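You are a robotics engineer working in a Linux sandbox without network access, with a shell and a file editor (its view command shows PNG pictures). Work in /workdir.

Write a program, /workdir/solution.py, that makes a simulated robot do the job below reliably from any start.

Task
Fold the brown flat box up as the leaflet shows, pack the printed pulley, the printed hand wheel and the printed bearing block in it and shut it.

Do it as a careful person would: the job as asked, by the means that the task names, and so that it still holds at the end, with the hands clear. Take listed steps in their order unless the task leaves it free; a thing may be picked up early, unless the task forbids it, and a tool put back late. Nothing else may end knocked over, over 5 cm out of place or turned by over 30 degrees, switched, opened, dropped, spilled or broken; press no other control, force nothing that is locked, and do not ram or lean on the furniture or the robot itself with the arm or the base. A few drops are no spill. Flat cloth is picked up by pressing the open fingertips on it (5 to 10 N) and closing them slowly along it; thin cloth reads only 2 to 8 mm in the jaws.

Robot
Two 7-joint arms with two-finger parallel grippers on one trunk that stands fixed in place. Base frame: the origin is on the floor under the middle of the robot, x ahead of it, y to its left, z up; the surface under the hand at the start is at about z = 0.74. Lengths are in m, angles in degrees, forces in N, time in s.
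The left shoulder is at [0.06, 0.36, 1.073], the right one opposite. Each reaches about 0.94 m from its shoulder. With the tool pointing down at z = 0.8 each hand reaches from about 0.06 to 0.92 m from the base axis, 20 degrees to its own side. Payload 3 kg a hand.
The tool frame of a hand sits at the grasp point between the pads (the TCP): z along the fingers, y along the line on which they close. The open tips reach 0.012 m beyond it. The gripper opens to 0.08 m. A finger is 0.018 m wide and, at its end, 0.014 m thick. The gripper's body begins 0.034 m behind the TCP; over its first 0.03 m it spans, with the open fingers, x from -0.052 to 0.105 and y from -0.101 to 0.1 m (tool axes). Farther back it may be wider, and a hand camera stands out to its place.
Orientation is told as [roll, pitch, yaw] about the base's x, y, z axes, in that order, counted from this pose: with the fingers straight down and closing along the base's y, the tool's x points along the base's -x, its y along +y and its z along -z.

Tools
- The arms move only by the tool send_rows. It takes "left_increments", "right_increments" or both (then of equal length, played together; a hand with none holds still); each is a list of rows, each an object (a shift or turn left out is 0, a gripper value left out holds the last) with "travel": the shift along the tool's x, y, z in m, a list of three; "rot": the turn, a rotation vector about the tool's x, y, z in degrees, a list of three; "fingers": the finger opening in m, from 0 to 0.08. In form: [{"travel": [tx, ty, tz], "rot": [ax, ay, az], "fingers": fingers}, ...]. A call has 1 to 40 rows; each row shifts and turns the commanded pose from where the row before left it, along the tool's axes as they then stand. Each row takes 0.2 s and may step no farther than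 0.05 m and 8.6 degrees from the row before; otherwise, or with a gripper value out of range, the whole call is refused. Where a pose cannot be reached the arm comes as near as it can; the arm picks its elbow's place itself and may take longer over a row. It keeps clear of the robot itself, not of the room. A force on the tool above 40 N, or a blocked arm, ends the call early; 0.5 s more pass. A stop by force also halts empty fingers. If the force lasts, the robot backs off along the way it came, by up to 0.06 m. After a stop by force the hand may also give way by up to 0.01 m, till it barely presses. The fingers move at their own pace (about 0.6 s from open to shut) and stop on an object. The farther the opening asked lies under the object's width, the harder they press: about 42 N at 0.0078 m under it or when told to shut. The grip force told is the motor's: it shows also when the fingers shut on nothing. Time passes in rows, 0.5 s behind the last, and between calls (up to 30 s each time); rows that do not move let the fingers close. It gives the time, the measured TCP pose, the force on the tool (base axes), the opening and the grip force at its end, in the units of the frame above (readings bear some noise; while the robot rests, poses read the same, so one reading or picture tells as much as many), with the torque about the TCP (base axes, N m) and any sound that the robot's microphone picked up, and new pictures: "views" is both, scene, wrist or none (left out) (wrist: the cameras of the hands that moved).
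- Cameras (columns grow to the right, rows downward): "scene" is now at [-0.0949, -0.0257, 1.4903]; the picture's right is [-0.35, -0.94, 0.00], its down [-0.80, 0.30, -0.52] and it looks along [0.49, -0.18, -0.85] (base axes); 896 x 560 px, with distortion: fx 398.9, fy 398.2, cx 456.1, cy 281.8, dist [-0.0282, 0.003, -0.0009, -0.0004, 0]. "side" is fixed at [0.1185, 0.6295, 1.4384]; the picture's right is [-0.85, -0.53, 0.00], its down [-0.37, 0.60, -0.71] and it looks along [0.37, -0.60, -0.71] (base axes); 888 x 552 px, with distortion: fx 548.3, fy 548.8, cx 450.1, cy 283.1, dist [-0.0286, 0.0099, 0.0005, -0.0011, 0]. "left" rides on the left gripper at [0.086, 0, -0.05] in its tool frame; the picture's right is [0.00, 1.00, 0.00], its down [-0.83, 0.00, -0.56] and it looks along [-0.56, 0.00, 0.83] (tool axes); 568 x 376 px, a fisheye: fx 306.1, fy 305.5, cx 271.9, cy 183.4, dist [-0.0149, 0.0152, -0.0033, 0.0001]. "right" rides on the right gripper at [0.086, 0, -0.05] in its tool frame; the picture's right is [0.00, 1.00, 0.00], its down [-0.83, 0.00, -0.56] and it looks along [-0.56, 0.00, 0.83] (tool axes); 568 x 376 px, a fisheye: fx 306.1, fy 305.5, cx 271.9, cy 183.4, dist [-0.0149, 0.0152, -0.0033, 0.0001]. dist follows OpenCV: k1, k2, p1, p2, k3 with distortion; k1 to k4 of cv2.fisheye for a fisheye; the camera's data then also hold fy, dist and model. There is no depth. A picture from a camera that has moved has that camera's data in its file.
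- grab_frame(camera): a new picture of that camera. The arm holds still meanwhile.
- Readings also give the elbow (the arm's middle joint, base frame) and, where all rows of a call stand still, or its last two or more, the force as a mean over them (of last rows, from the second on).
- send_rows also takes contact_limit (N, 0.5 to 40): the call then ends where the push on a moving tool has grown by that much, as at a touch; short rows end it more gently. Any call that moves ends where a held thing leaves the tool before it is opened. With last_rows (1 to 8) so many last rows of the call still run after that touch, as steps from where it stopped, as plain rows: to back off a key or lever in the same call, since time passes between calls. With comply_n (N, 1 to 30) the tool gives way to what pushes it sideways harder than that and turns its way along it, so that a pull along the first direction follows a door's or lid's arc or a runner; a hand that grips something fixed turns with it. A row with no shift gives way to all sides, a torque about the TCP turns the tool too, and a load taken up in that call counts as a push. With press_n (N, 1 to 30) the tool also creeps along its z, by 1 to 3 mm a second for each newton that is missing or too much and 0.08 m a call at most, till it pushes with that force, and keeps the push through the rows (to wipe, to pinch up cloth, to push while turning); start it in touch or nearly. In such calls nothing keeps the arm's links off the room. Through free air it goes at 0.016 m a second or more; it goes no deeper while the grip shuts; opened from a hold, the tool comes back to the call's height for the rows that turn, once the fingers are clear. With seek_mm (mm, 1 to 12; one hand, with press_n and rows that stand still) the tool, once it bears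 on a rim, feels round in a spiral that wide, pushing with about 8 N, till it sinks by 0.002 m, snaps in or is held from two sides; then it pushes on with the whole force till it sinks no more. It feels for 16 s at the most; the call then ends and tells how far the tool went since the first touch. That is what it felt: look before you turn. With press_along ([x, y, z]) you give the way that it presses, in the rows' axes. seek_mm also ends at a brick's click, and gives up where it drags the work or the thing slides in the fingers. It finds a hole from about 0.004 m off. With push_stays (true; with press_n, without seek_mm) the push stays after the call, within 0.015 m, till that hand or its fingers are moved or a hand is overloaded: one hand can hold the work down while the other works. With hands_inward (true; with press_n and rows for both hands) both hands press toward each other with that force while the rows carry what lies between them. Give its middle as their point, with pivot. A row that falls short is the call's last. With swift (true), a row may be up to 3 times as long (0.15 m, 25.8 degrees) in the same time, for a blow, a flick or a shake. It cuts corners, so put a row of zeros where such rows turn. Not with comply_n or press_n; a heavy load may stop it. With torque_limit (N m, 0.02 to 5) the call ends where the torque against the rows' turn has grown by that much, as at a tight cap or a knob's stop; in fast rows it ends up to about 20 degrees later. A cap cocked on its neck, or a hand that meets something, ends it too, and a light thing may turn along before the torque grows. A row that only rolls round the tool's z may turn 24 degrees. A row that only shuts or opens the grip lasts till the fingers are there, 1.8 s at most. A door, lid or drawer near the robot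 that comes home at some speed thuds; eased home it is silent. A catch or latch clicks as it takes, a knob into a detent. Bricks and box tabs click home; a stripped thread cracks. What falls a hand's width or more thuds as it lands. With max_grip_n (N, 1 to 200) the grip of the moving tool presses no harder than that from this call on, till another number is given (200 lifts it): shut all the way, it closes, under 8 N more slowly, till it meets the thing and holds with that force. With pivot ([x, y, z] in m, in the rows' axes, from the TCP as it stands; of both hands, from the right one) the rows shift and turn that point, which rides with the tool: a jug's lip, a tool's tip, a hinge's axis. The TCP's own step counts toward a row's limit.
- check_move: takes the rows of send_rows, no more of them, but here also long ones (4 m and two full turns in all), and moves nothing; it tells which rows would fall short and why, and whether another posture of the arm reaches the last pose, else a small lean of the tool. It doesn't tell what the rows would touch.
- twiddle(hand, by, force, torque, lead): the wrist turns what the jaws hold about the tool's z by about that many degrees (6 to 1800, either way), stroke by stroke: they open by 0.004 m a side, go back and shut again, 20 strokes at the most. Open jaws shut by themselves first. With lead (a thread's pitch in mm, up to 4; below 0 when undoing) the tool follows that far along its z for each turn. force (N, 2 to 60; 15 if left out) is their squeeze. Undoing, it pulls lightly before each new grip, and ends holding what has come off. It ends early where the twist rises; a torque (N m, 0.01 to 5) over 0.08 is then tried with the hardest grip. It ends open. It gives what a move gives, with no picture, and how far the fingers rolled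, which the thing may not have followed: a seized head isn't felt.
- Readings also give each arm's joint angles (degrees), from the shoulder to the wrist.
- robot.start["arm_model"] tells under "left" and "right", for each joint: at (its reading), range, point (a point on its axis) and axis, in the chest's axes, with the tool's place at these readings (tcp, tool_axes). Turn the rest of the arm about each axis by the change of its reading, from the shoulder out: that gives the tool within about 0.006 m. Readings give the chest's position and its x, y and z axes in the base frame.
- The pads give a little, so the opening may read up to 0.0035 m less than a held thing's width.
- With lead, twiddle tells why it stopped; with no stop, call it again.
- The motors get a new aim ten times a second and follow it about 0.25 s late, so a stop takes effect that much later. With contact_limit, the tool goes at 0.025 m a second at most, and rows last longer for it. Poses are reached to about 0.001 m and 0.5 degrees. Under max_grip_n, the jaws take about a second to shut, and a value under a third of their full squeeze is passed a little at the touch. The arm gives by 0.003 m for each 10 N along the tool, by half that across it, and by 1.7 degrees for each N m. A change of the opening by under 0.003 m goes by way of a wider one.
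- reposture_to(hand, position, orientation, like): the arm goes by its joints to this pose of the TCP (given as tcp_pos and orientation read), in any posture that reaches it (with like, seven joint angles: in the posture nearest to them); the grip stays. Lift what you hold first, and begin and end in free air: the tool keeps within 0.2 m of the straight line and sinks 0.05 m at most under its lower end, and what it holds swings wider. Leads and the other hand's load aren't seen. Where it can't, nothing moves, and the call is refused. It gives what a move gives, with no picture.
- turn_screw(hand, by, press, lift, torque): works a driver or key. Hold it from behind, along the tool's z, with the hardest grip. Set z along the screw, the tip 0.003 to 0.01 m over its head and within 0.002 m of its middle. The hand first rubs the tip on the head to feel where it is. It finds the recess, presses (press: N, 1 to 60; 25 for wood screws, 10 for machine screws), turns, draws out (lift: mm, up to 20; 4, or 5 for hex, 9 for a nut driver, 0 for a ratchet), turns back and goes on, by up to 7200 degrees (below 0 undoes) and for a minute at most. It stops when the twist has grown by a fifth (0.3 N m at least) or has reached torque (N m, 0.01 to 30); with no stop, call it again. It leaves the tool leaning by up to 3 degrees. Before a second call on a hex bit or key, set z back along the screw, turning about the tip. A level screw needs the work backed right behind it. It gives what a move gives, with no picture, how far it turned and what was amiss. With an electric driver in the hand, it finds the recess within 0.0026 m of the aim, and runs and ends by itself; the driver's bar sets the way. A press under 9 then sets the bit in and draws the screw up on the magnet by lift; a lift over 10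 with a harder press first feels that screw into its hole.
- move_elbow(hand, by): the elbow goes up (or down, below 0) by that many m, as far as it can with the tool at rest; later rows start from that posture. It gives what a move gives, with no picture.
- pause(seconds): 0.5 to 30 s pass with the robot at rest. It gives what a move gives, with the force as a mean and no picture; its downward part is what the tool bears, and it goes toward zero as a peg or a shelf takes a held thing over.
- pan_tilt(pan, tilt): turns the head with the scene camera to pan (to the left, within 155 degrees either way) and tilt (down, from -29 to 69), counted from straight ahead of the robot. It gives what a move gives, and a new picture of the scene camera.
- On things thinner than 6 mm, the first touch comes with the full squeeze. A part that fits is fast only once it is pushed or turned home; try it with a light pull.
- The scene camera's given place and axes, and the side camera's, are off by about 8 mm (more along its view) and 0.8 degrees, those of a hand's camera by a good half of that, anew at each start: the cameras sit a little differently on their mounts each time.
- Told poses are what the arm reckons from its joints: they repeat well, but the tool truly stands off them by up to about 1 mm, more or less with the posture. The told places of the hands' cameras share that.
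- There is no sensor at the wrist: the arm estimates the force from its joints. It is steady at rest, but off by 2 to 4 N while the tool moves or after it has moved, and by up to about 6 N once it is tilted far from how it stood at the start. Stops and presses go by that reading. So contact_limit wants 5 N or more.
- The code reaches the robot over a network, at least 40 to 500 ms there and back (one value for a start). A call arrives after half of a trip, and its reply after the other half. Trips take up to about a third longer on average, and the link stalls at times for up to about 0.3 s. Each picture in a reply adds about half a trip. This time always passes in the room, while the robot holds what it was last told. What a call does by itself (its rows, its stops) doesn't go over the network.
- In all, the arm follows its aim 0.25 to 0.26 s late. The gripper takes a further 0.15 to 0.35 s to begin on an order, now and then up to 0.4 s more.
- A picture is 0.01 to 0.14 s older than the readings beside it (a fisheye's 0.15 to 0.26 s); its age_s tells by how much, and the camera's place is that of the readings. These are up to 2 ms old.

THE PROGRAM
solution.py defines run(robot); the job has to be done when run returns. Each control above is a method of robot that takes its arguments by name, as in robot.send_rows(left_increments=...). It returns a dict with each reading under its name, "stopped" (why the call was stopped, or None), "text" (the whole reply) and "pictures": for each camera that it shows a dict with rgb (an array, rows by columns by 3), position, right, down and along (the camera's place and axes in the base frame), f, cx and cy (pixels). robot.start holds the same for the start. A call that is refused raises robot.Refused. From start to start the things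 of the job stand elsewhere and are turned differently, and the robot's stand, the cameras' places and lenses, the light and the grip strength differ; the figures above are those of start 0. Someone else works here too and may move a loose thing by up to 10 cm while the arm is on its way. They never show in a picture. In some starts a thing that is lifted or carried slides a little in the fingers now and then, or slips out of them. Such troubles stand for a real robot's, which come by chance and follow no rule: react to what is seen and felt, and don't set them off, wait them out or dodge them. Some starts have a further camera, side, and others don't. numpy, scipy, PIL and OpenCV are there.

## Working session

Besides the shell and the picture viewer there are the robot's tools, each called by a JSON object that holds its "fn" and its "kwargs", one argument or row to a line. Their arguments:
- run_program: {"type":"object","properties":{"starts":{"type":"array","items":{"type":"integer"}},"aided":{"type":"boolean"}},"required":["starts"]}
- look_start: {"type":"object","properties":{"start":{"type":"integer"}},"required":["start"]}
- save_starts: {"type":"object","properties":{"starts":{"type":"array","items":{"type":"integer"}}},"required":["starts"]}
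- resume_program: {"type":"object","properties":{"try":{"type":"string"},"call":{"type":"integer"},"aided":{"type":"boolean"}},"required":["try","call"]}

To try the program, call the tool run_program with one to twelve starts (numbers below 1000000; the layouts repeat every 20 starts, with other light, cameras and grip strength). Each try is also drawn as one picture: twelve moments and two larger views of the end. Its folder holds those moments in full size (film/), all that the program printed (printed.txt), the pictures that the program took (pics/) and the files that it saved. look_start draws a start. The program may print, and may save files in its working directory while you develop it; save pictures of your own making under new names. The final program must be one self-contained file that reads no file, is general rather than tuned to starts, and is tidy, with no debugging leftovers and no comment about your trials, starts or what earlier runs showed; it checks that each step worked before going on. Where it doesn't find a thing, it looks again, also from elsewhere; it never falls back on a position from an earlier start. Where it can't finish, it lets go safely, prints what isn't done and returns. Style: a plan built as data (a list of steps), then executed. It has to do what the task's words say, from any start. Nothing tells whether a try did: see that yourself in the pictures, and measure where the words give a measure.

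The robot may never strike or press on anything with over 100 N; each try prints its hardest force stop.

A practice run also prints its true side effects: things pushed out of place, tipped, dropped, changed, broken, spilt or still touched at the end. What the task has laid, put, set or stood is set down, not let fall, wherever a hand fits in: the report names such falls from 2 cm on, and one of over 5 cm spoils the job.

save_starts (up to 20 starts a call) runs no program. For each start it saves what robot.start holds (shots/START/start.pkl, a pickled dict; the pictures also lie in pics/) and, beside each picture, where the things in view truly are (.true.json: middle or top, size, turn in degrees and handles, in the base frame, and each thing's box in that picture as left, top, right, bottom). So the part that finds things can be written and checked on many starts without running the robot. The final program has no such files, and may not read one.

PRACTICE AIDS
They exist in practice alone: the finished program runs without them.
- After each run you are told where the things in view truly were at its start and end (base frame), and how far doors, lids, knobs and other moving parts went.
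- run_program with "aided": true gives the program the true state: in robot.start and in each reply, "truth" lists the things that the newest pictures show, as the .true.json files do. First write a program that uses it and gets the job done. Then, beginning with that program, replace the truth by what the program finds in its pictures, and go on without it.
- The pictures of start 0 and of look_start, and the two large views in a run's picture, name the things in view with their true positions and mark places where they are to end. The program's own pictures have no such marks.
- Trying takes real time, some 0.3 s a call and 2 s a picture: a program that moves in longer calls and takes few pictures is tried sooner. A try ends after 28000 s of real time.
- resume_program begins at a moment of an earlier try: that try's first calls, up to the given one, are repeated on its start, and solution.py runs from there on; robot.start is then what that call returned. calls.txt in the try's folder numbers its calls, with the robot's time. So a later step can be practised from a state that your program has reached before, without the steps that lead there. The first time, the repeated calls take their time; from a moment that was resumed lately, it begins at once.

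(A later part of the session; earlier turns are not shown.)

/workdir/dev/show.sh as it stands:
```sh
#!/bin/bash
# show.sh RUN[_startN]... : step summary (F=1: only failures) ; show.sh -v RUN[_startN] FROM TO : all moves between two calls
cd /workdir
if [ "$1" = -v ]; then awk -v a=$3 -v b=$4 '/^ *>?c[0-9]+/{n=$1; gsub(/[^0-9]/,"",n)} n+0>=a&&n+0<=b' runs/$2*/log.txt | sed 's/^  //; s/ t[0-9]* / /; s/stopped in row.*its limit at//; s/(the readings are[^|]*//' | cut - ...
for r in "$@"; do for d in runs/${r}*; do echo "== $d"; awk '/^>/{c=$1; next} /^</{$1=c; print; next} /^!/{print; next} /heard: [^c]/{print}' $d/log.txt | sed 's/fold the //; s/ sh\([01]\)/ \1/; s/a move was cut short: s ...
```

{"fn": "run_program", "kwargs": {
  "starts": [40,43,47,48,49,22,45,57],
  "aided": true
}}

```text
start 40: the program ran to its end; ended at 1006 s after 521 calls; force stops 1, the hardest at 42 N; side effects: none; picture: runs/054_start40/film.png
truly, at the start (base frame, m): brown flat box middle [0.352, 0.003, 0.741], turned 2.0 degrees; printed pulley middle [0.533, -0.24, 0.75], turned 66.0 degrees; brown flat box inside top [0.352, 0.004, 0.743], turned 2.0 degrees; printed hand wheel middle [0.552, -0.126, 0.75], turned -145.0 degrees; printed bearing block middle [0.328, -0.26, 0.75], turned 156.0 degrees; box leaflet middle [0.743, 0.057, 0.873], turned -101.0 degrees; cloth tray middle [0.5, -0.51, 0.76], turned -90.0 degrees; brown flat box right side middle [0.464, 0.007, 0.741], turned to 0.0 degrees (shut 90.0, open 0.0); brown flat box right back ear middle [0.46, 0.123, 0.741], turned to 0.0 degrees (shut 90.0, open 0.0); brown flat box right front ear middle [0.468, -0.111, 0.741], turned to -0.0 degrees (shut 90.0, open 0.0); brown flat box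 right lid wing middle [0.446, 0.239, 0.741], turned to 0.0 degrees (shut 90.0, open 0.0); brown flat box back wall middle [0.348, 0.12, 0.741], turned to -0.0 degrees (shut 90.0, open 0.0); brown flat box inner wall middle [0.358, -0.172, 0.741], turned to 0.0 degrees (shut 90.0, open 0.0); brown flat box front wall middle [0.356, -0.114, 0.741], turned to -0.0 degrees (shut 90.0, open 0.0); brown flat box wall top middle [0.357, -0.143, 0.741], turned to -0.0 degrees (shut 90.0, open 0.0); brown flat box lid middle [0.344, 0.232, 0.741], turned to 0.0 degrees (shut 90.0, open 0.0)
truly, at the end (base frame, m): brown flat box middle [0.469, -0.079, 0.741], turned 0.0 degrees; printed pulley middle [0.426, -0.05, 0.753], turned 69.0 degrees; brown flat box inside top [0.469, -0.078, 0.743], turned 0.0 degrees; printed hand wheel middle [0.508, -0.05, 0.753], turned -150.0 degrees; printed bearing block middle [0.47, -0.108, 0.753], turned 178.0 degrees; brown flat box wall top middle [0.468, -0.168, 0.793], turned to 89.9 degrees (shut 90.0, open 0.0); brown flat box right front ear middle [0.525, -0.168, 0.767], turned to 89.6 degrees (shut 90.0, open 0.0); brown flat box front wall middle [0.468, -0.171, 0.767], turned to 89.4 degrees (shut 90.0, open 0.0); brown flat box inner wall middle [0.468, -0.164, 0.767], turned to 89.3 degrees (shut 90.0, open 0.0); brown flat box lid flap middle [0.468, -0.16, 0.765], turned to 86.1 degrees (shut 90.0, open 0.0); brown flat box left front ear middle [0.411, -0.167, 0.767], turned to 89.6 degrees (shut 90.0, open 0.0); brown flat box right side middle [0.555, -0.08, 0.767], turned to 89.6 degrees (shut 90.0, open 0.0); brown flat box right lid wing middle [0.549, -0.076, 0.769], turned to 93.6 degrees (shut 90.0, open 0.0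); brown flat box lid middle [0.469, -0.073, 0.789], turned to 93.8 degrees (shut 90.0, open 0.0); cloth tray middle [0.5, -0.51, 0.76], turned -90.0 degrees; brown flat box left lid wing middle [0.388, -0.075, 0.769], turned to 93.8 degrees (shut 90.0, open 0.0)
truly, parts that move: brown flat box right side turns from 90 (shut) to 0 (open) degrees: 0 at the start, 0 to 141.4 on the way, 89.6 at the end; brown flat box right back ear turns from 90 (shut) to 0 (open) degrees: 0 at the start, -14 to 152 on the way, 89.7 at the end; brown flat box right front ear turns from 90 (shut) to 0 (open) degrees: -0 at the start, -14 to 150.1 on the way, 89.6 at the end; brown flat box right lid wing turns from 90 (shut) to 0 (open) degrees: 0 at the start, 0 to 158.3 on the way, 93.6 at the end; brown flat box back wall turns from 90 (shut) to 0 (open) degrees: -0 at the start, -1.1 to 90.5 on the way, 88.4 at the end; brown flat box inner wall turns from 90 (shut) to 0 (open) degrees: 0 at the start, -0.7 to 109.3 on the way, 89.3 at the end; brown flat box front wall turns from 90 (shut) to 0 (open) degrees: -0 at the start, -3 to 90.6 on the way, 89.4 at the end; brown flat box wall top turns from 90 (shut) to 0 (open) degrees: -0 at the start, -1.1 to 98.2 on the way, 89.9 at the end
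The box is folded, packed and shut.

start 43: the program ran to its end; ended at 656 s after 333 calls; force stops 2, the hardest at 48 N; side effects: none; picture: runs/054_start43/film.png
truly, at the start (base frame, m): brown flat box middle [0.401, 0.124, 0.741], turned 6.0 degrees; printed pulley middle [0.312, -0.058, 0.75], turned 125.0 degrees; brown flat box inside top [0.401, 0.126, 0.743], turned 6.0 degrees; printed hand wheel middle [0.354, -0.169, 0.75], turned -12.0 degrees; printed bearing block middle [0.579, -0.105, 0.75], turned -42.0 degrees; box leaflet middle [0.757, 0.165, 0.873], turned -93.0 degrees; brown flat box right back ear middle [0.501, 0.251, 0.741], turned to 0.0 degrees (shut 90.0, open 0.0); cloth tray middle [0.55, -0.36, 0.76], turned -90.0 degrees; brown flat box right side middle [0.513, 0.135, 0.741], turned to 0.0 degrees (shut 90.0, open 0.0); brown flat box right lid wing middle [0.48, 0.365, 0.741], turned to 0.0 degrees (shut 90.0, open 0.0); brown flat box right front ear middle [0.524, 0.018, 0.741], turned to -0.0 degrees (shut 90.0, open 0.0); brown flat box back wall middle [0.39, 0.241, 0.741], turned to -0.0 degrees (shut 90.0, open 0.0); brown flat box inner wall middle [0.418, -0.05, 0.741], turned to -0.0 degrees (shut 90.0, open 0.0); brown flat box lid middle [0.379, 0.352, 0.741], turned to 0.0 degrees (shut 90.0, open 0.0); brown flat box wall top middle [0.416, -0.022, 0.741], turned to -0.0 degrees (shut 90.0, open 0.0); brown flat box front wall middle [0.413, 0.007, 0.741], turned to -0.0 degrees (shut 90.0, open 0.0)
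truly, at the end (base frame, m): brown flat box middle [0.391, 0.287, 0.742], turned 6.0 degrees; printed pulley middle [0.312, -0.06, 0.75], turned 124.0 degrees; brown flat box inside top [0.391, 0.289, 0.743], turned 6.0 degrees; printed hand wheel middle [0.354, -0.169, 0.75], turned -12.0 degrees; printed bearing block middle [0.579, -0.105, 0.75], turned -42.0 degrees; cloth tray middle [0.55, -0.36, 0.76], turned -90.0 degrees; brown flat box right lid wing middle [0.467, 0.53, 0.742], turned to 0.3 degrees (shut 90.0, open 0.0); brown flat box right back ear middle [0.442, 0.383, 0.77], turned to 87.7 degrees (shut 90.0, open 0.0); brown flat box lid middle [0.366, 0.515, 0.741], turned to 0.1 degrees (shut 90.0, open 0.0); brown flat box right side middle [0.48, 0.297, 0.767], turned to 84.0 degrees (shut 90.0, open 0.0); brown flat box back wall middle [0.378, 0.404, 0.742], turned to -0.1 degrees (shut 90.0, open 0.0); brown flat box lid flap middle [0.354, 0.622, 0.742], turned to 0.2 degrees (shut 90.0, open 0.0); brown flat box left back ear middle [0.32, 0.37, 0.77], turned to 86.9 degrees (shut 90.0, open 0.0); brown flat box left lid wing middle [0.264, 0.508, 0.742], turned to 0.2 degrees (shut 90.0, open 0.0); brown flat box right front ear middle [0.46, 0.205, 0.77], turned to 87.4 degrees (shut 90.0, open 0.0); tray panel middle [0.705, -0.59, 0.765], turned -90.0 degrees
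truly, parts that move: brown flat box right back ear turns from 90 (shut) to 0 (open) degrees: 0 at the start, -13.1 to 151.8 on the way, 87.7 at the end; brown flat box right side turns from 90 (shut) to 0 (open) degrees: 0 at the start, 0 to 140.9 on the way, 84 at the end; brown flat box right lid wing turns from 90 (shut) to 0 (open) degrees: 0 at the start, 0 to 0.3 on the way, 0.3 at the end; brown flat box right front ear turns from 90 (shut) to 0 (open) degrees: -0 at the start, -13.1 to 150.7 on the way, 87.4 at the end; brown flat box back wall turns from 90 (shut) to 0 (open) degrees: -0 at the start, -0.6 to 0.3 on the way, -0.1 at the end; brown flat box inner wall turns from 90 (shut) to 0 (open) degrees: -0 at the start, -3.3 to 11.6 on the way, -0.2 at the end; brown flat box lid turns from 90 (shut) to 0 (open) degrees: 0 at the start, -0.3 to 0.4 on the way, 0.1 at the end; brown flat box wall top turns from 90 (shut) to 0 (open) degrees: -0 at the start, -1.2 to 106.4 on the way, 44.8 at the end
roll the front wall over and lock it: a move was cut short: stopped in row 4 (right hand): the force on the tool passed its limit at 48 N (the readings are from after the stop); the commanded pose is now the measured one
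roll the front wall over and lock it: the box was not recognised
roll the front wall over and lock it: the inner wall sits on the ears
roll the front wall over and lock it: the jaws did not close on the card as they should
roll the front wall over and lock it: the box was not recognised
roll the front wall over and lock it: the box was not recognised
roll the front wall over and lock it: the jaws did not close on the card as they should
roll the front wall over and lock it: the box was not recognised
Not done: roll the front wall over and lock it; pack the pulley; pack the hand wheel; pack the bearing block; make room for the wings; fold the far wing in; fold the near wing in; make room for the lid; fold the flap in; raise the back wall and shut the lid

start 47: the program ran to its end; ended at 461 s after 212 calls; force stops 0; side effects: none; picture: runs/054_start47/film.png
truly, at the start (base frame, m): brown flat box middle [0.398, 0.258, 0.741], turned 2.0 degrees; printed pulley middle [0.32, -0.148, 0.75], turned 18.0 degrees; brown flat box inside top [0.398, 0.26, 0.743], turned 2.0 degrees; printed hand wheel middle [0.402, -0.069, 0.75], turned 58.0 degrees; printed bearing block middle [0.503, -0.024, 0.75], turned -43.0 degrees; box leaflet middle [0.705, 0.276, 0.873], turned -88.0 degrees; brown flat box right back ear middle [0.506, 0.378, 0.741], turned to 0.0 degrees (shut 90.0, open 0.0); brown flat box right side middle [0.51, 0.261, 0.741], turned to 0.0 degrees (shut 90.0, open 0.0); brown flat box back wall middle [0.394, 0.375, 0.741], turned to -0.0 degrees (shut 90.0, open 0.0); brown flat box right lid wing middle [0.493, 0.493, 0.741], turned to 0.0 degrees (shut 90.0, open 0.0); brown flat box inner wall middle [0.402, 0.084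, 0.741], turned to 0.0 degrees (shut 90.0, open 0.0); brown flat box lid middle [0.391, 0.487, 0.741], turned to 0.0 degrees (shut 90.0, open 0.0); brown flat box right front ear middle [0.513, 0.144, 0.741], turned to -0.0 degrees (shut 90.0, open 0.0); brown flat box wall top middle [0.402, 0.112, 0.741], turned to -0.0 degrees (shut 90.0, open 0.0); brown flat box front wall middle [0.401, 0.141, 0.741], turned to -0.0 degrees (shut 90.0, open 0.0); brown flat box left back ear middle [0.282, 0.372, 0.741], turned to 0.0 degrees (shut 90.0, open 0.0)
truly, at the end (base frame, m): brown flat box middle [0.364, 0.198, 0.742], turned 4.0 degrees; printed pulley middle [0.32, -0.148, 0.75], turned 18.0 degrees; brown flat box inside top [0.364, 0.2, 0.743], turned 4.0 degrees; printed hand wheel middle [0.402, -0.069, 0.75], turned 58.0 degrees; printed bearing block middle [0.503, -0.024, 0.75], turned -43.0 degrees; cloth tray middle [0.5, -0.36, 0.76], turned -90.0 degrees; brown flat box right lid wing middle [0.448, 0.438, 0.742], turned to 0.2 degrees (shut 90.0, open 0.0); brown flat box right back ear middle [0.447, 0.322, 0.767], turned to -6.7 degrees (shut 90.0, open 0.0); box leaflet middle [0.705, 0.276, 0.873], turned -88.0 degrees; brown flat box lid flap middle [0.338, 0.534, 0.742], turned to 0.2 degrees (shut 90.0, open 0.0); brown flat box lid middle [0.346, 0.427, 0.741], turned to 0.0 degrees (shut 90.0, open 0.0); brown flat box back wall middle [0.355, 0.315, 0.742], turned to -0.0 degrees (shut 90.0, open 0.0); brown flat box right side middle [0.453, 0.205, 0.767], turned to 85.0 degrees (shut 90.0, open 0.0); tray panel middle [0.655, -0.59, 0.765], turned -90.0 degrees; brown flat box left lid wing middle [0.244, 0.422, 0.742], turned to 0.0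 degrees (shut 90.0, open 0.0); brown flat box left back ear middle [0.263, 0.307, 0.767], turned to -6.0 degrees (shut 90.0, open 0.0)
truly, parts that move: brown flat box right back ear turns from 90 (shut) to 0 (open) degrees: 0 at the start, -18.1 to 0.2 on the way, -6.7 at the end; brown flat box right side turns from 90 (shut) to 0 (open) degrees: 0 at the start, 0 to 142.7 on the way, 85 at the end; brown flat box back wall turns from 90 (shut) to 0 (open) degrees: -0 at the start, -0.1 to 0.1 on the way, -0 at the end; brown flat box right lid wing turns from 90 (shut) to 0 (open) degrees: 0 at the start, 0 to 0.2 on the way, 0.2 at the end; brown flat box inner wall turns from 90 (shut) to 0 (open) degrees: 0 at the start, 0 to 0 on the way, -0 at the end; brown flat box lid turns from 90 (shut) to 0 (open) degrees: 0 at the start, -0.1 to 0 on the way, 0 at the end; brown flat box right front ear turns from 90 (shut) to 0 (open) degrees: -0 at the start, -18.2 to 150.6 on the way, 87.9 at the end; brown flat box wall top turns from 90 (shut) to 0 (open) degrees: -0 at the start, -0 to -0 on the way, -0 at the end
fold the near back ear in: a pose is out of reach
fold the near back ear in: a pose is out of reach
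fold the near back ear in: a pose is out of reach
fold the near back ear in: a pose is out of reach
fold the near back ear in: a pose is out of reach
Not done: fold the near back ear in; fold the far back ear in; raise the front wall; roll the front wall over and lock it; pack the pulley; pack the hand wheel; pack the bearing block; make room for the wings; fold the far wing in; fold the near wing in; make room for the lid; fold the flap in; raise the back wall and shut the lid

start 48: the program ran to its end; ended at 783 s after 347 calls; force stops 2, the hardest at 44 N; side effects: none; picture: runs/054_start48/film.png
truly, at the start (base frame, m): brown flat box middle [0.474, 0.153, 0.741], turned -4.0 degrees; printed pulley middle [0.322, -0.022, 0.75], turned -141.0 degrees; brown flat box inside top [0.474, 0.155, 0.743], turned -4.0 degrees; printed hand wheel middle [0.454, -0.104, 0.75], turned 96.0 degrees; printed bearing block middle [0.615, -0.074, 0.75], turned -101.0 degrees; brown flat box back wall middle [0.482, 0.27, 0.741], turned to -0.0 degrees (shut 90.0, open 0.0); brown flat box left back ear middle [0.37, 0.277, 0.741], turned to 0.0 degrees (shut 90.0, open 0.0); brown flat box left side middle [0.362, 0.161, 0.741], turned to 0.0 degrees (shut 90.0, open 0.0); cloth tray middle [0.55, -0.36, 0.76], turned -90.0 degrees; brown flat box right back ear middle [0.594, 0.262, 0.741], turned to 0.0 degrees (shut 90.0, open 0.0); brown flat box right side middle [0.586, 0.146, 0.741], turned to 0.0 degrees (shut 90.0, open 0.0); brown flat box lid middle [0.489, 0.382, 0.741], turned to 0.0 degrees (shut 90.0, open 0.0); brown flat box front wall middle [0.467, 0.036, 0.741], turned to -0.0 degrees (shut 90.0, open 0.0); brown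 flat box left lid wing middle [0.388, 0.392, 0.741], turned to 0.0 degrees (shut 90.0, open 0.0); box leaflet middle [0.744, 0.329, 0.873], turned -91.0 degrees; brown flat box right lid wing middle [0.591, 0.379, 0.741], turned to 0.0 degrees (shut 90.0, open 0.0)
truly, at the end (base frame, m): brown flat box middle [0.387, 0.289, 0.742], turned 7.0 degrees; printed pulley middle [0.322, -0.022, 0.75], turned -141.0 degrees; brown flat box inside top [0.387, 0.29, 0.743], turned 7.0 degrees; printed hand wheel middle [0.454, -0.104, 0.75], turned 96.0 degrees; printed bearing block middle [0.615, -0.074, 0.75], turned -101.0 degrees; cloth tray middle [0.55, -0.36, 0.76], turned -90.0 degrees; brown flat box right lid wing middle [0.462, 0.532, 0.742], turned to 0.2 degrees (shut 90.0, open 0.0); brown flat box right back ear middle [0.436, 0.384, 0.769], turned to 87.6 degrees (shut 90.0, open 0.0); box leaflet middle [0.744, 0.329, 0.873], turned -91.0 degrees; brown flat box right side middle [0.475, 0.299, 0.767], turned to 85.5 degrees (shut 90.0, open 0.0); brown flat box lid middle [0.361, 0.516, 0.741], turned to 0.1 degrees (shut 90.0, open 0.0); brown flat box back wall middle [0.374, 0.405, 0.742], turned to -0.1 degrees (shut 90.0, open 0.0); brown flat box lid flap middle [0.348, 0.623, 0.742], turned to 0.4 degrees (shut 90.0, open 0.0); brown flat box left back ear middle [0.316, 0.371, 0.77], turned to 86.9 degrees (shut 90.0, open 0.0); brown flat box right front ear middle [0.456, 0.207, 0.769], turned to 87.8 degrees (shut 90.0, open 0.0); brown flat box left lid wing middle [0.259, 0.508, 0.742], turned to 0.2 degrees (shut 90.0, open 0.0)
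truly, parts that move: brown flat box back wall turns from 90 (shut) to 0 (open) degrees: -0 at the start, -2.1 to 0.3 on the way, -0.1 at the end; brown flat box left back ear turns from 90 (shut) to 0 (open) degrees: 0 at the start, -13.9 to 149.9 on the way, 86.9 at the end; brown flat box left side turns from 90 (shut) to 0 (open) degrees: 0 at the start, 0 to 141.3 on the way, 84.3 at the end; brown flat box right back ear turns from 90 (shut) to 0 (open) degrees: 0 at the start, -19.7 to 150.9 on the way, 87.6 at the end; brown flat box right side turns from 90 (shut) to 0 (open) degrees: 0 at the start, 0 to 143.2 on the way, 85.5 at the end; brown flat box lid turns from 90 (shut) to 0 (open) degrees: 0 at the start, -0.3 to 1.5 on the way, 0.1 at the end; brown flat box front wall turns from 90 (shut) to 0 (open) degrees: -0 at the start, -0.3 to 86.1 on the way, 11.3 at the end; brown flat box left lid wing turns from 90 (shut) to 0 (open) degrees: 0 at the start, 0 to 0.2 on the way, 0.2 at the end
fold the near back ear in: a pose is out of reach
roll the front wall over and lock it: a move was cut short: stopped in row 4 (right hand): the force on the tool passed its limit at 44 N (the readings are from after the stop); the commanded pose is now the measured one
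roll the front wall over and lock it: a pose is out of reach
roll the front wall over and lock it: the inner wall sits on the ears
roll the front wall over and lock it: the jaws did not close on the card as they should
roll the front wall over and lock it: a pose is out of reach
roll the front wall over and lock it: the box was not recognised
roll the front wall over and lock it: the box was not recognised
Not done: roll the front wall over and lock it; pack the pulley; pack the hand wheel; pack the bearing block; make room for the wings; fold the far wing in; fold the near wing in; make room for the lid; fold the flap in; raise the back wall and shut the lid

start 49: the program ran to its end; ended at 659 s after 350 calls; force stops 2, the hardest at 49 N; side effects: none; picture: runs/054_start49/film.png
truly, at the start (base frame, m): brown flat box middle [0.425, 0.117, 0.741], turned 10.0 degrees; printed pulley middle [0.607, -0.095, 0.75], turned -88.0 degrees; brown flat box inside top [0.425, 0.119, 0.743], turned 10.0 degrees; printed hand wheel middle [0.494, -0.201, 0.75], turned -50.0 degrees; printed bearing block middle [0.665, -0.013, 0.75], turned 104.0 degrees; box leaflet middle [0.768, 0.288, 0.873], turned -107.0 degrees; brown flat box right back ear middle [0.514, 0.252, 0.741], turned to 0.0 degrees (shut 90.0, open 0.0); brown flat box right side middle [0.536, 0.137, 0.741], turned to 0.0 degrees (shut 90.0, open 0.0); brown flat box right lid wing middle [0.484, 0.364, 0.741], turned to 0.0 degrees (shut 90.0, open 0.0); brown flat box back wall middle [0.404, 0.233, 0.741], turned to -0.0 degrees (shut 90.0, open 0.0); brown flat box right front ear middle [0.556, 0.022, 0.741], turned to -0.0 degrees (shut 90.0, open 0.0); brown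 flat box lid middle [0.384, 0.343, 0.741], turned to 0.0 degrees (shut 90.0, open 0.0); cloth tray middle [0.55, -0.36, 0.76], turned -90.0 degrees; brown flat box front wall middle [0.446, 0.002, 0.741], turned to -0.0 degrees (shut 90.0, open 0.0); brown flat box inner wall middle [0.456, -0.054, 0.741], turned to 0.0 degrees (shut 90.0, open 0.0); brown flat box left back ear middle [0.294, 0.212, 0.741], turned to 0.0 degrees (shut 90.0, open 0.0)
truly, at the end (base frame, m): brown flat box middle [0.36, 0.196, 0.742], turned 6.0 degrees; printed pulley middle [0.607, -0.095, 0.75], turned -88.0 degrees; brown flat box inside top [0.36, 0.198, 0.743], turned 6.0 degrees; printed hand wheel middle [0.494, -0.201, 0.75], turned -50.0 degrees; printed bearing block middle [0.665, -0.013, 0.75], turned 104.0 degrees; cloth tray middle [0.55, -0.36, 0.76], turned -90.0 degrees; brown flat box right lid wing middle [0.438, 0.438, 0.742], turned to 0.3 degrees (shut 90.0, open 0.0); brown flat box right back ear middle [0.411, 0.291, 0.769], turned to 87.2 degrees (shut 90.0, open 0.0); brown flat box lid flap middle [0.326, 0.531, 0.742], turned to 0.2 degrees (shut 90.0, open 0.0); brown flat box lid middle [0.337, 0.424, 0.741], turned to 0.1 degrees (shut 90.0, open 0.0); box leaflet middle [0.768, 0.288, 0.873], turned -107.0 degrees; brown flat box back wall middle [0.348, 0.313, 0.742], turned to -0.2 degrees (shut 90.0, open 0.0); brown flat box right side middle [0.448, 0.205, 0.767], turned to 85.2 degrees (shut 90.0, open 0.0); tray panel middle [0.705, -0.59, 0.765], turned -90.0 degrees; brown flat box left back ear middle [0.29, 0.279, 0.77], turned to 87.3 degrees (shut 90.0, open 0.0); brown flat box left lid wing middle [0.235, 0.417, 0.741], turned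 to -0.0 degrees (shut 90.0, open 0.0)
truly, parts that move: brown flat box right back ear turns from 90 (shut) to 0 (open) degrees: 0 at the start, -18.6 to 150.7 on the way, 87.2 at the end; brown flat box right side turns from 90 (shut) to 0 (open) degrees: 0 at the start, 0 to 142.9 on the way, 85.2 at the end; brown flat box right lid wing turns from 90 (shut) to 0 (open) degrees: 0 at the start, 0 to 0.3 on the way, 0.3 at the end; brown flat box back wall turns from 90 (shut) to 0 (open) degrees: -0 at the start, -0.5 to 0.3 on the way, -0.2 at the end; brown flat box right front ear turns from 90 (shut) to 0 (open) degrees: -0 at the start, -18.7 to 149.8 on the way, 87 at the end; brown flat box lid turns from 90 (shut) to 0 (open) degrees: 0 at the start, -0.3 to 0.2 on the way, 0.1 at the end; brown flat box front wall turns from 90 (shut) to 0 (open) degrees: -0 at the start, -0.3 to 83.2 on the way, 11 at the end; brown flat box inner wall turns from 90 (shut) to 0 (open) degrees: 0 at the start, -0.8 to 11.9 on the way, 0.4 at the end
roll the front wall over and lock it: a move was cut short: stopped in row 4 (right hand): the force on the tool passed its limit at 49 N (the readings are from after the stop); the commanded pose is now the measured one
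roll the front wall over and lock it: the box was not recognised
roll the front wall over and lock it: the inner wall sits on the ears
roll the front wall over and lock it: the box was not recognised
roll the front wall over and lock it: the box was not recognised
roll the front wall over and lock it: the box was not recognised
Not done: roll the front wall over and lock it; pack the pulley; pack the hand wheel; pack the bearing block; make room for the wings; fold the far wing in; fold the near wing in; make room for the lid; fold the flap in; raise the back wall and shut the lid

start 22: the program ran to its end; ended at 933 s after 489 calls; force stops 1, the hardest at 46 N; side effects: none; picture: runs/054_start22/film.png
truly, at the start (base frame, m): brown flat box middle [0.466, 0.125, 0.741], turned 25.0 degrees; printed pulley middle [0.415, -0.152, 0.75], turned 15.0 degrees; brown flat box inside top [0.465, 0.127, 0.743], turned 25.0 degrees; printed hand wheel middle [0.559, -0.13, 0.75], turned 149.0 degrees; printed bearing block middle [0.698, -0.115, 0.75], turned -3.0 degrees; brown flat box right back ear middle [0.519, 0.278, 0.741], turned to 0.0 degrees (shut 90.0, open 0.0); brown flat box right side middle [0.568, 0.172, 0.741], turned to -0.0 degrees (shut 90.0, open 0.0); brown flat box back wall middle [0.417, 0.232, 0.741], turned to -0.0 degrees (shut 90.0, open 0.0); cloth tray middle [0.6, -0.36, 0.76], turned -90.0 degrees; brown flat box right lid wing middle [0.462, 0.379, 0.741], turned to 0.0 degrees (shut 90.0, open 0.0); brown flat box right front ear middle [0.616, 0.065, 0.741], turned to -0.0 degrees (shut 90.0, open 0.0); brown flat box lid middle [0.37, 0.334, 0.741], turned to -0.0 degrees (shut 90.0, open 0.0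); brown flat box front wall middle [0.514, 0.018, 0.741], turned to -0.0 degrees (shut 90.0, open 0.0); brown flat box left back ear middle [0.315, 0.185, 0.741], turned to 0.0 degrees (shut 90.0, open 0.0); brown flat box left side middle [0.364, 0.078, 0.741], turned to 0.0 degrees (shut 90.0, open 0.0); brown flat box wall top middle [0.526, -0.008, 0.741], turned to -0.0 degrees (shut 90.0, open 0.0)
truly, at the end (base frame, m): brown flat box middle [0.468, -0.017, 0.741], turned 0.0 degrees; printed pulley middle [0.425, 0.01, 0.753], turned 10.0 degrees; brown flat box inside top [0.468, -0.016, 0.743], turned 0.0 degrees; printed hand wheel middle [0.504, 0.011, 0.753], turned 143.0 degrees; printed bearing block middle [0.466, -0.047, 0.753], turned 1.0 degrees; cloth tray middle [0.6, -0.36, 0.76], turned -90.0 degrees; brown flat box wall top middle [0.468, -0.106, 0.792], turned to 91.4 degrees (shut 90.0, open 0.0); brown flat box right front ear middle [0.525, -0.106, 0.767], turned to 89.6 degrees (shut 90.0, open 0.0); brown flat box front wall middle [0.468, -0.109, 0.767], turned to 89.4 degrees (shut 90.0, open 0.0); brown flat box inner wall middle [0.468, -0.102, 0.767], turned to 87.8 degrees (shut 90.0, open 0.0); brown flat box lid flap middle [0.468, -0.098, 0.765], turned to 85.5 degrees (shut 90.0, open 0.0); brown flat box left front ear middle [0.41, -0.106, 0.767], turned to 89.6 degrees (shut 90.0, open 0.0); brown flat box right side middle [0.554, -0.017, 0.767], turned to 89.6 degrees (shut 90.0, open 0.0); brown flat box right lid wing middle [0.549, -0.013, 0.769], turned to 92.9 degrees (shut 90.0, open 0.0); brown flat box lid middle [0.468, -0.01, 0.789], turned to 94.3 degrees (shut 90.0, open 0.0); brown flat box left lid wing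 middle [0.387, -0.013, 0.769], turned to 93.3 degrees (shut 90.0, open 0.0)
truly, parts that move: brown flat box right back ear turns from 90 (shut) to 0 (open) degrees: 0 at the start, -10.8 to 151.5 on the way, 89.7 at the end; brown flat box right side turns from 90 (shut) to 0 (open) degrees: -0 at the start, -0 to 139.8 on the way, 89.6 at the end; brown flat box back wall turns from 90 (shut) to 0 (open) degrees: -0 at the start, -1.9 to 90.5 on the way, 87.9 at the end; brown flat box right lid wing turns from 90 (shut) to 0 (open) degrees: 0 at the start, 0 to 157.3 on the way, 92.9 at the end; brown flat box right front ear turns from 90 (shut) to 0 (open) degrees: -0 at the start, -10.8 to 149.7 on the way, 89.6 at the end; brown flat box lid turns from 90 (shut) to 0 (open) degrees: -0 at the start, -0.8 to 94.3 on the way, 94.3 at the end; brown flat box front wall turns from 90 (shut) to 0 (open) degrees: -0 at the start, -2 to 90.5 on the way, 89.4 at the end; brown flat box left back ear turns from 90 (shut) to 0 (open) degrees: 0 at the start, -13.7 to 150.1 on the way, 89.7 at the end
The box is folded, packed and shut.

start 45: the program ran to its end; ended at 1031 s after 522 calls; force stops 0; side effects: none; picture: runs/054_start45/film.png
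truly, at the start (base frame, m): brown flat box middle [0.555, 0.124, 0.741], turned 6.0 degrees; printed pulley middle [0.663, -0.203, 0.75], turned -30.0 degrees; brown flat box inside top [0.555, 0.126, 0.743], turned 6.0 degrees; printed hand wheel middle [0.558, -0.196, 0.75], turned 151.0 degrees; printed bearing block middle [0.431, -0.112, 0.75], turned -19.0 degrees; brown flat box right back ear middle [0.655, 0.251, 0.741], turned to 0.0 degrees (shut 90.0, open 0.0); brown flat box back wall middle [0.544, 0.241, 0.741], turned to -0.0 degrees (shut 90.0, open 0.0); brown flat box right lid wing middle [0.634, 0.366, 0.741], turned to 0.0 degrees (shut 90.0, open 0.0); brown flat box lid middle [0.533, 0.352, 0.741], turned to 0.0 degrees (shut 90.0, open 0.0); brown flat box right side middle [0.667, 0.135, 0.741], turned to 0.0 degrees (shut 90.0, open 0.0); brown flat box left back ear middle [0.432, 0.229, 0.741], turned to 0.0 degrees (shut 90.0, open 0.0); cloth tray middle [0.65, -0.46, 0.76], turned -90.0 degrees; brown flat box left lid wing middle [0.431, 0.346, 0.741], turned to 0.0 degrees (shut 90.0, open 0.0); brown flat box lid flap middle [0.522, 0.459, 0.741], turned to 0.0 degrees (shut 90.0, open 0.0); box leaflet middle [0.883, 0.145, 0.873], turned -80.0 degrees; brown flat box left side middle [0.443, 0.113, 0.741], turned to 0.0 degrees (shut 90.0, open 0.0)
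truly, at the end (base frame, m): brown flat box middle [0.471, -0.074, 0.741], turned 0.0 degrees; printed pulley middle [0.425, -0.047, 0.753], turned -38.0 degrees; brown flat box inside top [0.471, -0.072, 0.743], turned 0.0 degrees; printed hand wheel middle [0.51, -0.046, 0.753], turned 144.0 degrees; printed bearing block middle [0.467, -0.105, 0.753], turned 0.0 degrees; brown flat box wall top middle [0.47, -0.162, 0.793], turned to 86.9 degrees (shut 90.0, open 0.0); brown flat box right front ear middle [0.527, -0.163, 0.767], turned to 89.6 degrees (shut 90.0, open 0.0); brown flat box front wall middle [0.47, -0.166, 0.767], turned to 89.4 degrees (shut 90.0, open 0.0); brown flat box inner wall middle [0.47, -0.159, 0.768], turned to 92.3 degrees (shut 90.0, open 0.0); brown flat box lid flap middle [0.47, -0.154, 0.765], turned to 85.8 degrees (shut 90.0, open 0.0); brown flat box left front ear middle [0.413, -0.162, 0.767], turned to 89.6 degrees (shut 90.0, open 0.0); cloth tray middle [0.65, -0.46, 0.76], turned -90.0 degrees; brown flat box right side middle [0.557, -0.074, 0.767], turned to 89.6 degrees (shut 90.0, open 0.0); brown flat box lid middle [0.471, -0.067, 0.789], turned to 94.1 degrees (shut 90.0, open 0.0); brown flat box right lid wing middle [0.552, -0.07, 0.769], turned to 92.9 degrees (shut 90.0, open 0.0); brown flat box left lid wing middle [0.389, -0.069, 0.769], turned to 91.0 degrees (shut 90.0, open 0.0)
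truly, parts that move: brown flat box right back ear turns from 90 (shut) to 0 (open) degrees: 0 at the start, -13.1 to 150.6 on the way, 89.5 at the end; brown flat box back wall turns from 90 (shut) to 0 (open) degrees: -0 at the start, -0.6 to 90.5 on the way, 88.1 at the end; brown flat box right lid wing turns from 90 (shut) to 0 (open) degrees: 0 at the start, 0 to 157.1 on the way, 92.9 at the end; brown flat box lid turns from 90 (shut) to 0 (open) degrees: 0 at the start, -1.2 to 94.1 on the way, 94.1 at the end; brown flat box right side turns from 90 (shut) to 0 (open) degrees: 0 at the start, 0 to 140.9 on the way, 89.6 at the end; brown flat box left back ear turns from 90 (shut) to 0 (open) degrees: 0 at the start, -10.8 to 151.5 on the way, 89.5 at the end; brown flat box left lid wing turns from 90 (shut) to 0 (open) degrees: 0 at the start, -0.5 to 153.9 on the way, 91 at the end; brown flat box lid flap turns from 90 (shut) to 0 (open) degrees: 0 at the start, 0 to 112 on the way, 85.8 at the end
roll the front wall over and lock it: the inner wall sits on the ears
The box is folded, packed and shut.

start 57: the program ran to its end; ended at 1060 s after 498 calls; force stops 1, the hardest at 40 N; side effects: none; picture: runs/054_start57/film.png
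truly, at the start (base frame, m): brown flat box middle [0.541, 0.047, 0.741], turned -6.0 degrees; printed pulley middle [0.489, -0.195, 0.75], turned 79.0 degrees; brown flat box inside top [0.541, 0.048, 0.743], turned -6.0 degrees; printed hand wheel middle [0.329, -0.038, 0.75], turned 79.0 degrees; printed bearing block middle [0.318, -0.224, 0.75], turned -141.0 degrees; cloth tray middle [0.55, -0.41, 0.76], turned -90.0 degrees; box leaflet middle [0.817, 0.159, 0.873], turned -97.0 degrees; brown flat box inner wall middle [0.522, -0.127, 0.741], turned to 0.0 degrees (shut 90.0, open 0.0); brown flat box right back ear middle [0.665, 0.15, 0.741], turned to 0.0 degrees (shut 90.0, open 0.0); brown flat box back wall middle [0.554, 0.163, 0.741], turned to -0.0 degrees (shut 90.0, open 0.0); brown flat box wall top middle [0.525, -0.099, 0.741], turned to -0.0 degrees (shut 90.0, open 0.0); brown flat box right side middle [0.653, 0.034, 0.741], turned to 0.0 degrees (shut 90.0, open 0.0); brown flat box front wall middle [0.528, -0.07, 0.741], turned to -0.0 degrees (shut 90.0, open 0.0); brown flat box right lid wing middle [0.668, 0.267, 0.741], turned to 0.0 degrees (shut 90.0, open 0.0); brown flat box lid middle [0.566, 0.274, 0.741], turned to 0.0 degrees (shut 90.0, open 0.0); brown flat box right front ear middle [0.64, -0.082, 0.741], turned to -0.0 degrees (shut 90.0, open 0.0)
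truly, at the end (base frame, m): brown flat box middle [0.47, -0.071, 0.741], turned 1.0 degrees; printed pulley middle [0.429, -0.044, 0.753], turned 75.0 degrees; brown flat box inside top [0.47, -0.069, 0.743], turned 1.0 degrees; printed hand wheel middle [0.509, -0.044, 0.753], turned 71.0 degrees; printed bearing block middle [0.469, -0.102, 0.753], turned -180.0 degrees; brown flat box wall top middle [0.471, -0.16, 0.793], turned to 89.1 degrees (shut 90.0, open 0.0); brown flat box right front ear middle [0.528, -0.159, 0.767], turned to 89.6 degrees (shut 90.0, open 0.0); cloth tray middle [0.55, -0.41, 0.76], turned -90.0 degrees; brown flat box front wall middle [0.471, -0.163, 0.767], turned to 89.4 degrees (shut 90.0, open 0.0); brown flat box inner wall middle [0.471, -0.156, 0.767], turned to 90.1 degrees (shut 90.0, open 0.0); brown flat box lid flap middle [0.471, -0.151, 0.765], turned to 85.8 degrees (shut 90.0, open 0.0); brown flat box left front ear middle [0.413, -0.16, 0.767], turned to 89.6 degrees (shut 90.0, open 0.0); brown flat box right side middle [0.556, -0.07, 0.767], turned to 89.6 degrees (shut 90.0, open 0.0); brown flat box lid middle [0.47, -0.064, 0.789], turned to 94.0 degrees (shut 90.0, open 0.0); brown flat box right lid wing middle [0.55, -0.066, 0.769], turned to 93.6 degrees (shut 90.0, open 0.0); brown flat box left lid wing middle [0.389, -0.068, 0.769], turned to 92.8 degrees (shut 90.0, open 0.0)
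truly, parts that move: brown flat box inner wall turns from 90 (shut) to 0 (open) degrees: 0 at the start, -0.5 to 107.7 on the way, 90.1 at the end; brown flat box right back ear turns from 90 (shut) to 0 (open) degrees: 0 at the start, -12.3 to 150.5 on the way, 90.2 at the end; brown flat box back wall turns from 90 (shut) to 0 (open) degrees: -0 at the start, -1.4 to 90.5 on the way, 88.1 at the end; brown flat box wall top turns from 90 (shut) to 0 (open) degrees: -0 at the start, -0.9 to 98.3 on the way, 89.1 at the end; brown flat box right side turns from 90 (shut) to 0 (open) degrees: 0 at the start, 0 to 140.5 on the way, 89.6 at the end; brown flat box front wall turns from 90 (shut) to 0 (open) degrees: -0 at the start, -0 to 91.8 on the way, 89.4 at the end; brown flat box right lid wing turns from 90 (shut) to 0 (open) degrees: 0 at the start, 0 to 158.5 on the way, 93.6 at the end; brown flat box lid turns from 90 (shut) to 0 (open) degrees: 0 at the start, -0.3 to 94 on the way, 94 at the end
The box is folded, packed and shut.
```

```bash
cd /workdir; W=130 dev/show.sh 054_start40 054_start43; F=1 W=130 dev/show.sh 054_start47 054_start48 054_start49 054_start22 054_start45 054_start57; grep -h "40 N\|limit at" runs/054*/log.txt | grep -v '^!' | sed 's/stopped in row \([0-9]*\).*limit at \([0-9]*\) N[^|]*/row\1 \2N/' | cut -c1-170
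```

```text
== runs/054_start40
>c0 ok find the flat box 0.75 (0.352 0.004 2) err[-1 -1] -0.0
>c17 ok near side up 0.81 (0.354 0.003 5) err[-0 -1] 0.1 Ls=86/86
>c57 FAIL make room for the walls 0.78 (0.390 0.119 -0) err[0 -1] 0.0
>c71 ok make room for the walls 0.73 (0.400 0.149 -0) err[0 -1] 0.2
>c85 ok far side up 0.72 (0.394 0.151 4) err[-0 -1] -0.3 Rs=85/84
>c128 ok near front ear in 0.81 (0.395 0.151 5) err[-1 -2] -0.5 Lfe=80/87
>c150 ok far front ear in 0.78 (0.394 0.151 5) err[-0 -2] 0.3 Lfe=80/87 Rfe=90/88
>c170 ok near back ear in 0.74 (0.393 0.150 5) err[-1 -1] 0.1 Lfe=80/87 Lbe=81/88
>c190 ok far back ear in 0.73 (0.393 0.151 5) err[-1 -2] 0.3 Lfe=80/87 Lbe=81/88 Rbe=90/89
>c210 ok raise the front wall 0.81 (0.393 0.151 5) err[-1 -1] 0.1 Lfe=80/87 Lbe=81/88
>c237 ok roll the front wall over and lock it 0.87 (0.394 0.150 5) err[-1 -1] -0.0 Lbe=81/88 top=96/90
>c281 ok pack the pulley 0.82 (0.395 0.150 5) err[-1 -1] 0.0 Lbe=81/88 top=96/90 part [-44 27] true [-44 26 13]
>c302 ok pack the hand wheel 0.83 (0.395 0.150 5) err[-1 -1] 0.0 Lbe=81/88 top=96/90 part [41 27] true [38 26 13]
>c320 ok pack the bearing block 0.83 (0.395 0.150 5) err[-1 -1] 0.0 Lbe=81/88 top=97/90 part [-1 -29] true [-1 -30 13]
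>c339 FAIL make room for the wings 0.95 (0.430 -0.050 0) err[-1 -1] -0.4 Lfe=84/90 Lbe=82/88 top=97/90
>c353 ok make room for the wings 0.94 (0.420 -0.069 0) err[-1 -2] -0.4 Lfe=83/90 Lbe=82/88 top=97/90
>c367 ok far wing in 0.94 (0.425 -0.070 2) err[-1 -1] 0.1 Lfe=83/90 Lbe=82/88 top=98/90 Rw=94/94
>c399 ok near wing in 0.93 (0.445 -0.069 6) err[-1 -2] -0.4 Lfe=83/90 Lbe=81/87 top=98/89 Lw=93/94
>c446 ok make room for the lid 0.94 (0.472 -0.070 0) err[-1 -1] -0.0 Lfe=83/90 Lbe=82/87 top=97/89 in=95/90
>c460 ok flap in 0.93 (0.471 -0.071 0) err[-1 -1] -0.2 Lfe=83/90 Lbe=82/87 top=97/89 in=95/90 flap=64/65
>c492 ok raise the back wall and shut the lid 0.98 (0.470 -0.077 -0) err[-1 -2] 0.3 Lfe=82/90 top=97/90 in=96/89
! The box is folded, packed and shut.
== runs/054_start43
>c0 ok find the flat box 0.68 (0.402 0.124 6) err[-1 0] 0.5
>c17 ok near side up 0.81 (0.402 0.123 8) err[-0 0] 0.0 Ls=84/82
>c57 ok make room for the walls 0.91 (0.410 0.180 -0) err[-0 0] 0.0
>c73 ok far side up 0.84 (0.404 0.180 5) err[0 0] 0.3 Rs=85/84
>c118 ok near front ear in 0.82 (0.404 0.179 5) err[-0 -0] -0.2 Lfe=80/88
>c138 ok far front ear in 0.81 (0.404 0.179 5) err[-1 0] -0.3 Lfe=80/88 Rfe=89/88
>c158 ok near back ear in 0.78 (0.404 0.178 6) err[-0 0] 0.3 Lfe=80/88 Lbe=91/88
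>c178 ok far back ear in 0.77 (0.404 0.177 6) err[-0 -0] 0.4 Lfe=80/88 Rbe=91/89
>c198 ok raise the front wall 0.78 (0.404 0.178 6) err[-1 -1] -0.0 Lfe=80/88
! roll the front wall over and lock it:  row 4 (right hand):  at 48 N (the readings are from after the stop); the commanded pose i
! roll the front wall over and lock it: the box was not recognised
>c225 FAIL roll the front wall over and lock it 0.12 (0.404 0.178 6) err[-1 33] -0.0 Lfe=80/88 fw=30/44 top=29/44
! roll the front wall over and lock it: the inner wall sits on the ears
>c248 FAIL roll the front wall over and lock it 0.55 (0.400 0.195 6) err[-0 36] -0.0 fw=91/44 top=91/58 in=90/2
! roll the front wall over and lock it: the jaws did not close on the card as they should
! roll the front wall over and lock it: the box was not recognised
>c273 FAIL roll the front wall over and lock it 0.39 (0.400 0.195 6) err[1 55] -0.0 fw=91/18 top=91/58 in=90/1
! roll the front wall over and lock it: the box was not recognised
>c287 FAIL roll the front wall over and lock it 0.16 (0.400 0.195 6) err[0 99] -0.0 fw=91/11 top=91/49 in=90/0
! roll the front wall over and lock it: the jaws did not close on the card as they should
! roll the front wall over and lock it: the box was not recognised
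>c316 FAIL roll the front wall over and lock it 0.12 (0.400 0.195 6) err[1 93] -0.0 fw=91/11 top=91/45 in=90/-0
! Not done: roll the front wall over and lock it; pack the pulley; pack the hand wheel; pack the bearing block; make room for the 
== runs/054_start47
! near back ear in: a pose is out of reach
>c156 FAIL near back ear in 0.80 (0.366 0.199 5) err[-2 -1] -0.9 Lfe=81/88 Lbe=-6/-6
! near back ear in: a pose is out of reach
>c167 FAIL near back ear in 0.81 (0.366 0.199 5) err[-2 -1] -0.9 Lfe=81/88 Lbe=-6/-6
! near back ear in: a pose is out of reach
>c178 FAIL near back ear in 0.80 (0.366 0.199 5) err[-2 -1] -0.9 Lfe=81/88 Lbe=-6/-6
! near back ear in: a pose is out of reach
>c189 FAIL near back ear in 0.80 (0.366 0.199 5) err[-2 -1] -0.9 Lfe=81/88 Lbe=-6/-6
! near back ear in: a pose is out of reach
>c200 FAIL near back ear in 0.79 (0.366 0.199 5) err[-2 -1] -0.9 Lfe=81/88 Lbe=-6/-6
! Not done: near back ear in; fold the far back ear in; raise the front wall; roll the front wall over and lock it; pack the pulle
== runs/054_start48
! near back ear in: a pose is out of reach
>c157 FAIL near back ear in 0.77 (0.393 0.210 5) err[0 1] -0.6 Lfe=81/89 Lbe=-1/-1
! roll the front wall over and lock it:  row 4 (right hand):  at 44 N (the readings are from after the stop); the commanded pose i
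! roll the front wall over and lock it: a pose is out of reach
>c236 FAIL roll the front wall over and lock it 0.20 (0.394 0.209 6) err[3 40] 0.2 Lfe=81/89 Lbe=81/88 fw=31/45 top=28/42
! roll the front wall over and lock it: the inner wall sits on the ears
>c256 FAIL roll the front wall over and lock it 0.55 (0.393 0.229 6) err[1 35] -0.4 Lbe=81/88 fw=88/45 top=90/58 in=90/2
! roll the front wall over and lock it: the jaws did not close on the card as they should
! roll the front wall over and lock it: a pose is out of reach
>c281 FAIL roll the front wall over and lock it 0.19 (0.393 0.229 6) err[0 54] -0.4 Lbe=81/87 fw=88/18 top=90/57 in=90/1
! roll the front wall over and lock it: the box was not recognised
>c292 FAIL roll the front wall over and lock it 0.45 (0.393 0.229 6) err[0 63] 0.6 Lbe=81/87 fw=88/11 top=90/49 in=90/0
! roll the front wall over and lock it: the box was not recognised
>c319 FAIL roll the front wall over and lock it 0.45 (0.393 0.229 6) err[1 61] 0.6 Lbe=81/87 fw=88/11 top=90/50 in=90/0
! Not done: roll the front wall over and lock it; pack the pulley; pack the hand wheel; pack the bearing block; make room for the 
== runs/054_start49
! roll the front wall over and lock it:  row 4 (right hand):  at 49 N (the readings are from after the stop); the commanded pose i
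! roll the front wall over and lock it: the box was not recognised
>c225 FAIL roll the front wall over and lock it 0.42 (0.364 0.120 5) err[4 30] -0.3 Lfe=80/88 Lbe=80/88 fw=30/42 top=30/46
! roll the front wall over and lock it: the inner wall sits on the ears
>c248 FAIL roll the front wall over and lock it 0.52 (0.364 0.135 6) err[2 39] 0.1 Lbe=80/88 fw=93/42 top=90/60 in=90/2
! roll the front wall over and lock it: the box was not recognised
>c272 FAIL roll the front wall over and lock it 0.42 (0.364 0.135 6) err[0 50] 0.1 Lbe=80/88 fw=93/12 top=90/61 in=90/1
! roll the front wall over and lock it: the box was not recognised
>c297 FAIL roll the front wall over and lock it 0.41 (0.364 0.135 6) err[1 60] 0.1 Lbe=80/87 fw=93/11 top=90/53 in=90/0
! roll the front wall over and lock it: the box was not recognised
>c322 FAIL roll the front wall over and lock it 0.42 (0.364 0.135 6) err[2 61] 0.1 Lbe=80/87 fw=93/11 top=90/52 in=90/0
! Not done: roll the front wall over and lock it; pack the pulley; pack the hand wheel; pack the bearing block; make room for the 
== runs/054_start22
! The box is folded, packed and shut.
== runs/054_start45
! roll the front wall over and lock it: the inner wall sits on the ears
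>c229 FAIL roll the front wall over and lock it 0.66 (0.466 0.202 7) err[3 -0] -0.6 Lfe=81/89 Lbe=80/88 top=52/43
! The box is folded, packed and shut.
== runs/054_start57
! The box is folded, packed and shut.
  c237 t458 curl_front R[1.6 -90.4 58.3] e[0.0 0.0 0.0] F[-1 -0 3] w25.5 STOP row2 46N| Rfe=88 fw=81 top=70
  c248 t491 curl_front R[2.4 -88.9 59.8] e[0.0 0.0 0.0] F[3 1 3] w25.5 STOP row2 42N| Rfe=88 box=[0 -0 0] y0 t0 fw=83 in=7 top=65
  c236 t466 curl_front R[0.9 -92.6 59.4] e[0.0 0.0 0.0] F[-2 1 4] w24.1 STOP row2 40N| box=[-0 0 0] y-0 t0
  c238 t469 curl_front R[1.5 -91.9 58.9] e[0.0 0.0 0.0] F[-3 1 5] w24.0 STOP row4 48N| box=[1 2 0] y-0 t0 fw=70 in=4 top=82
  c247 t567 curl_front R[0.8 -90.7 59.2] e[0.0 0.0 0.0] F[5 -1 2] w24.2 STOP row2 42N| box=[2 1 0] y-1 t0 fw=75 top=75
  c249 t570 curl_front R[1.1 -90.4 59.0] e[0.0 0.0 0.0] F[4 -1 4] w23.8 STOP row4 44N| box=[3 2 0] y-1 t0 in=5
  c236 t445 curl_front R[1.7 -94.9 57.9] e[0.0 0.0 0.0] F[0 -0 3] w24.1 STOP row2 48N| box=[3 1 0] y-0 t0 fw=68 in=4
  c238 t448 curl_front R[2.6 -95.0 57.7] e[0.0 0.0 0.0] F[1 -1 6] w24.1 STOP row4 49N| fw=66 top=86
  c257 t543 double_front R[-0.5 -89.3 16.5] e[0.0 0.0 0.0] F[2 4 -0] w9.1/21 STOP row3 40N| box=[1 -1 1] y-1 t0 bw=-1 fw=90 in=108 lid=1 top=72
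```

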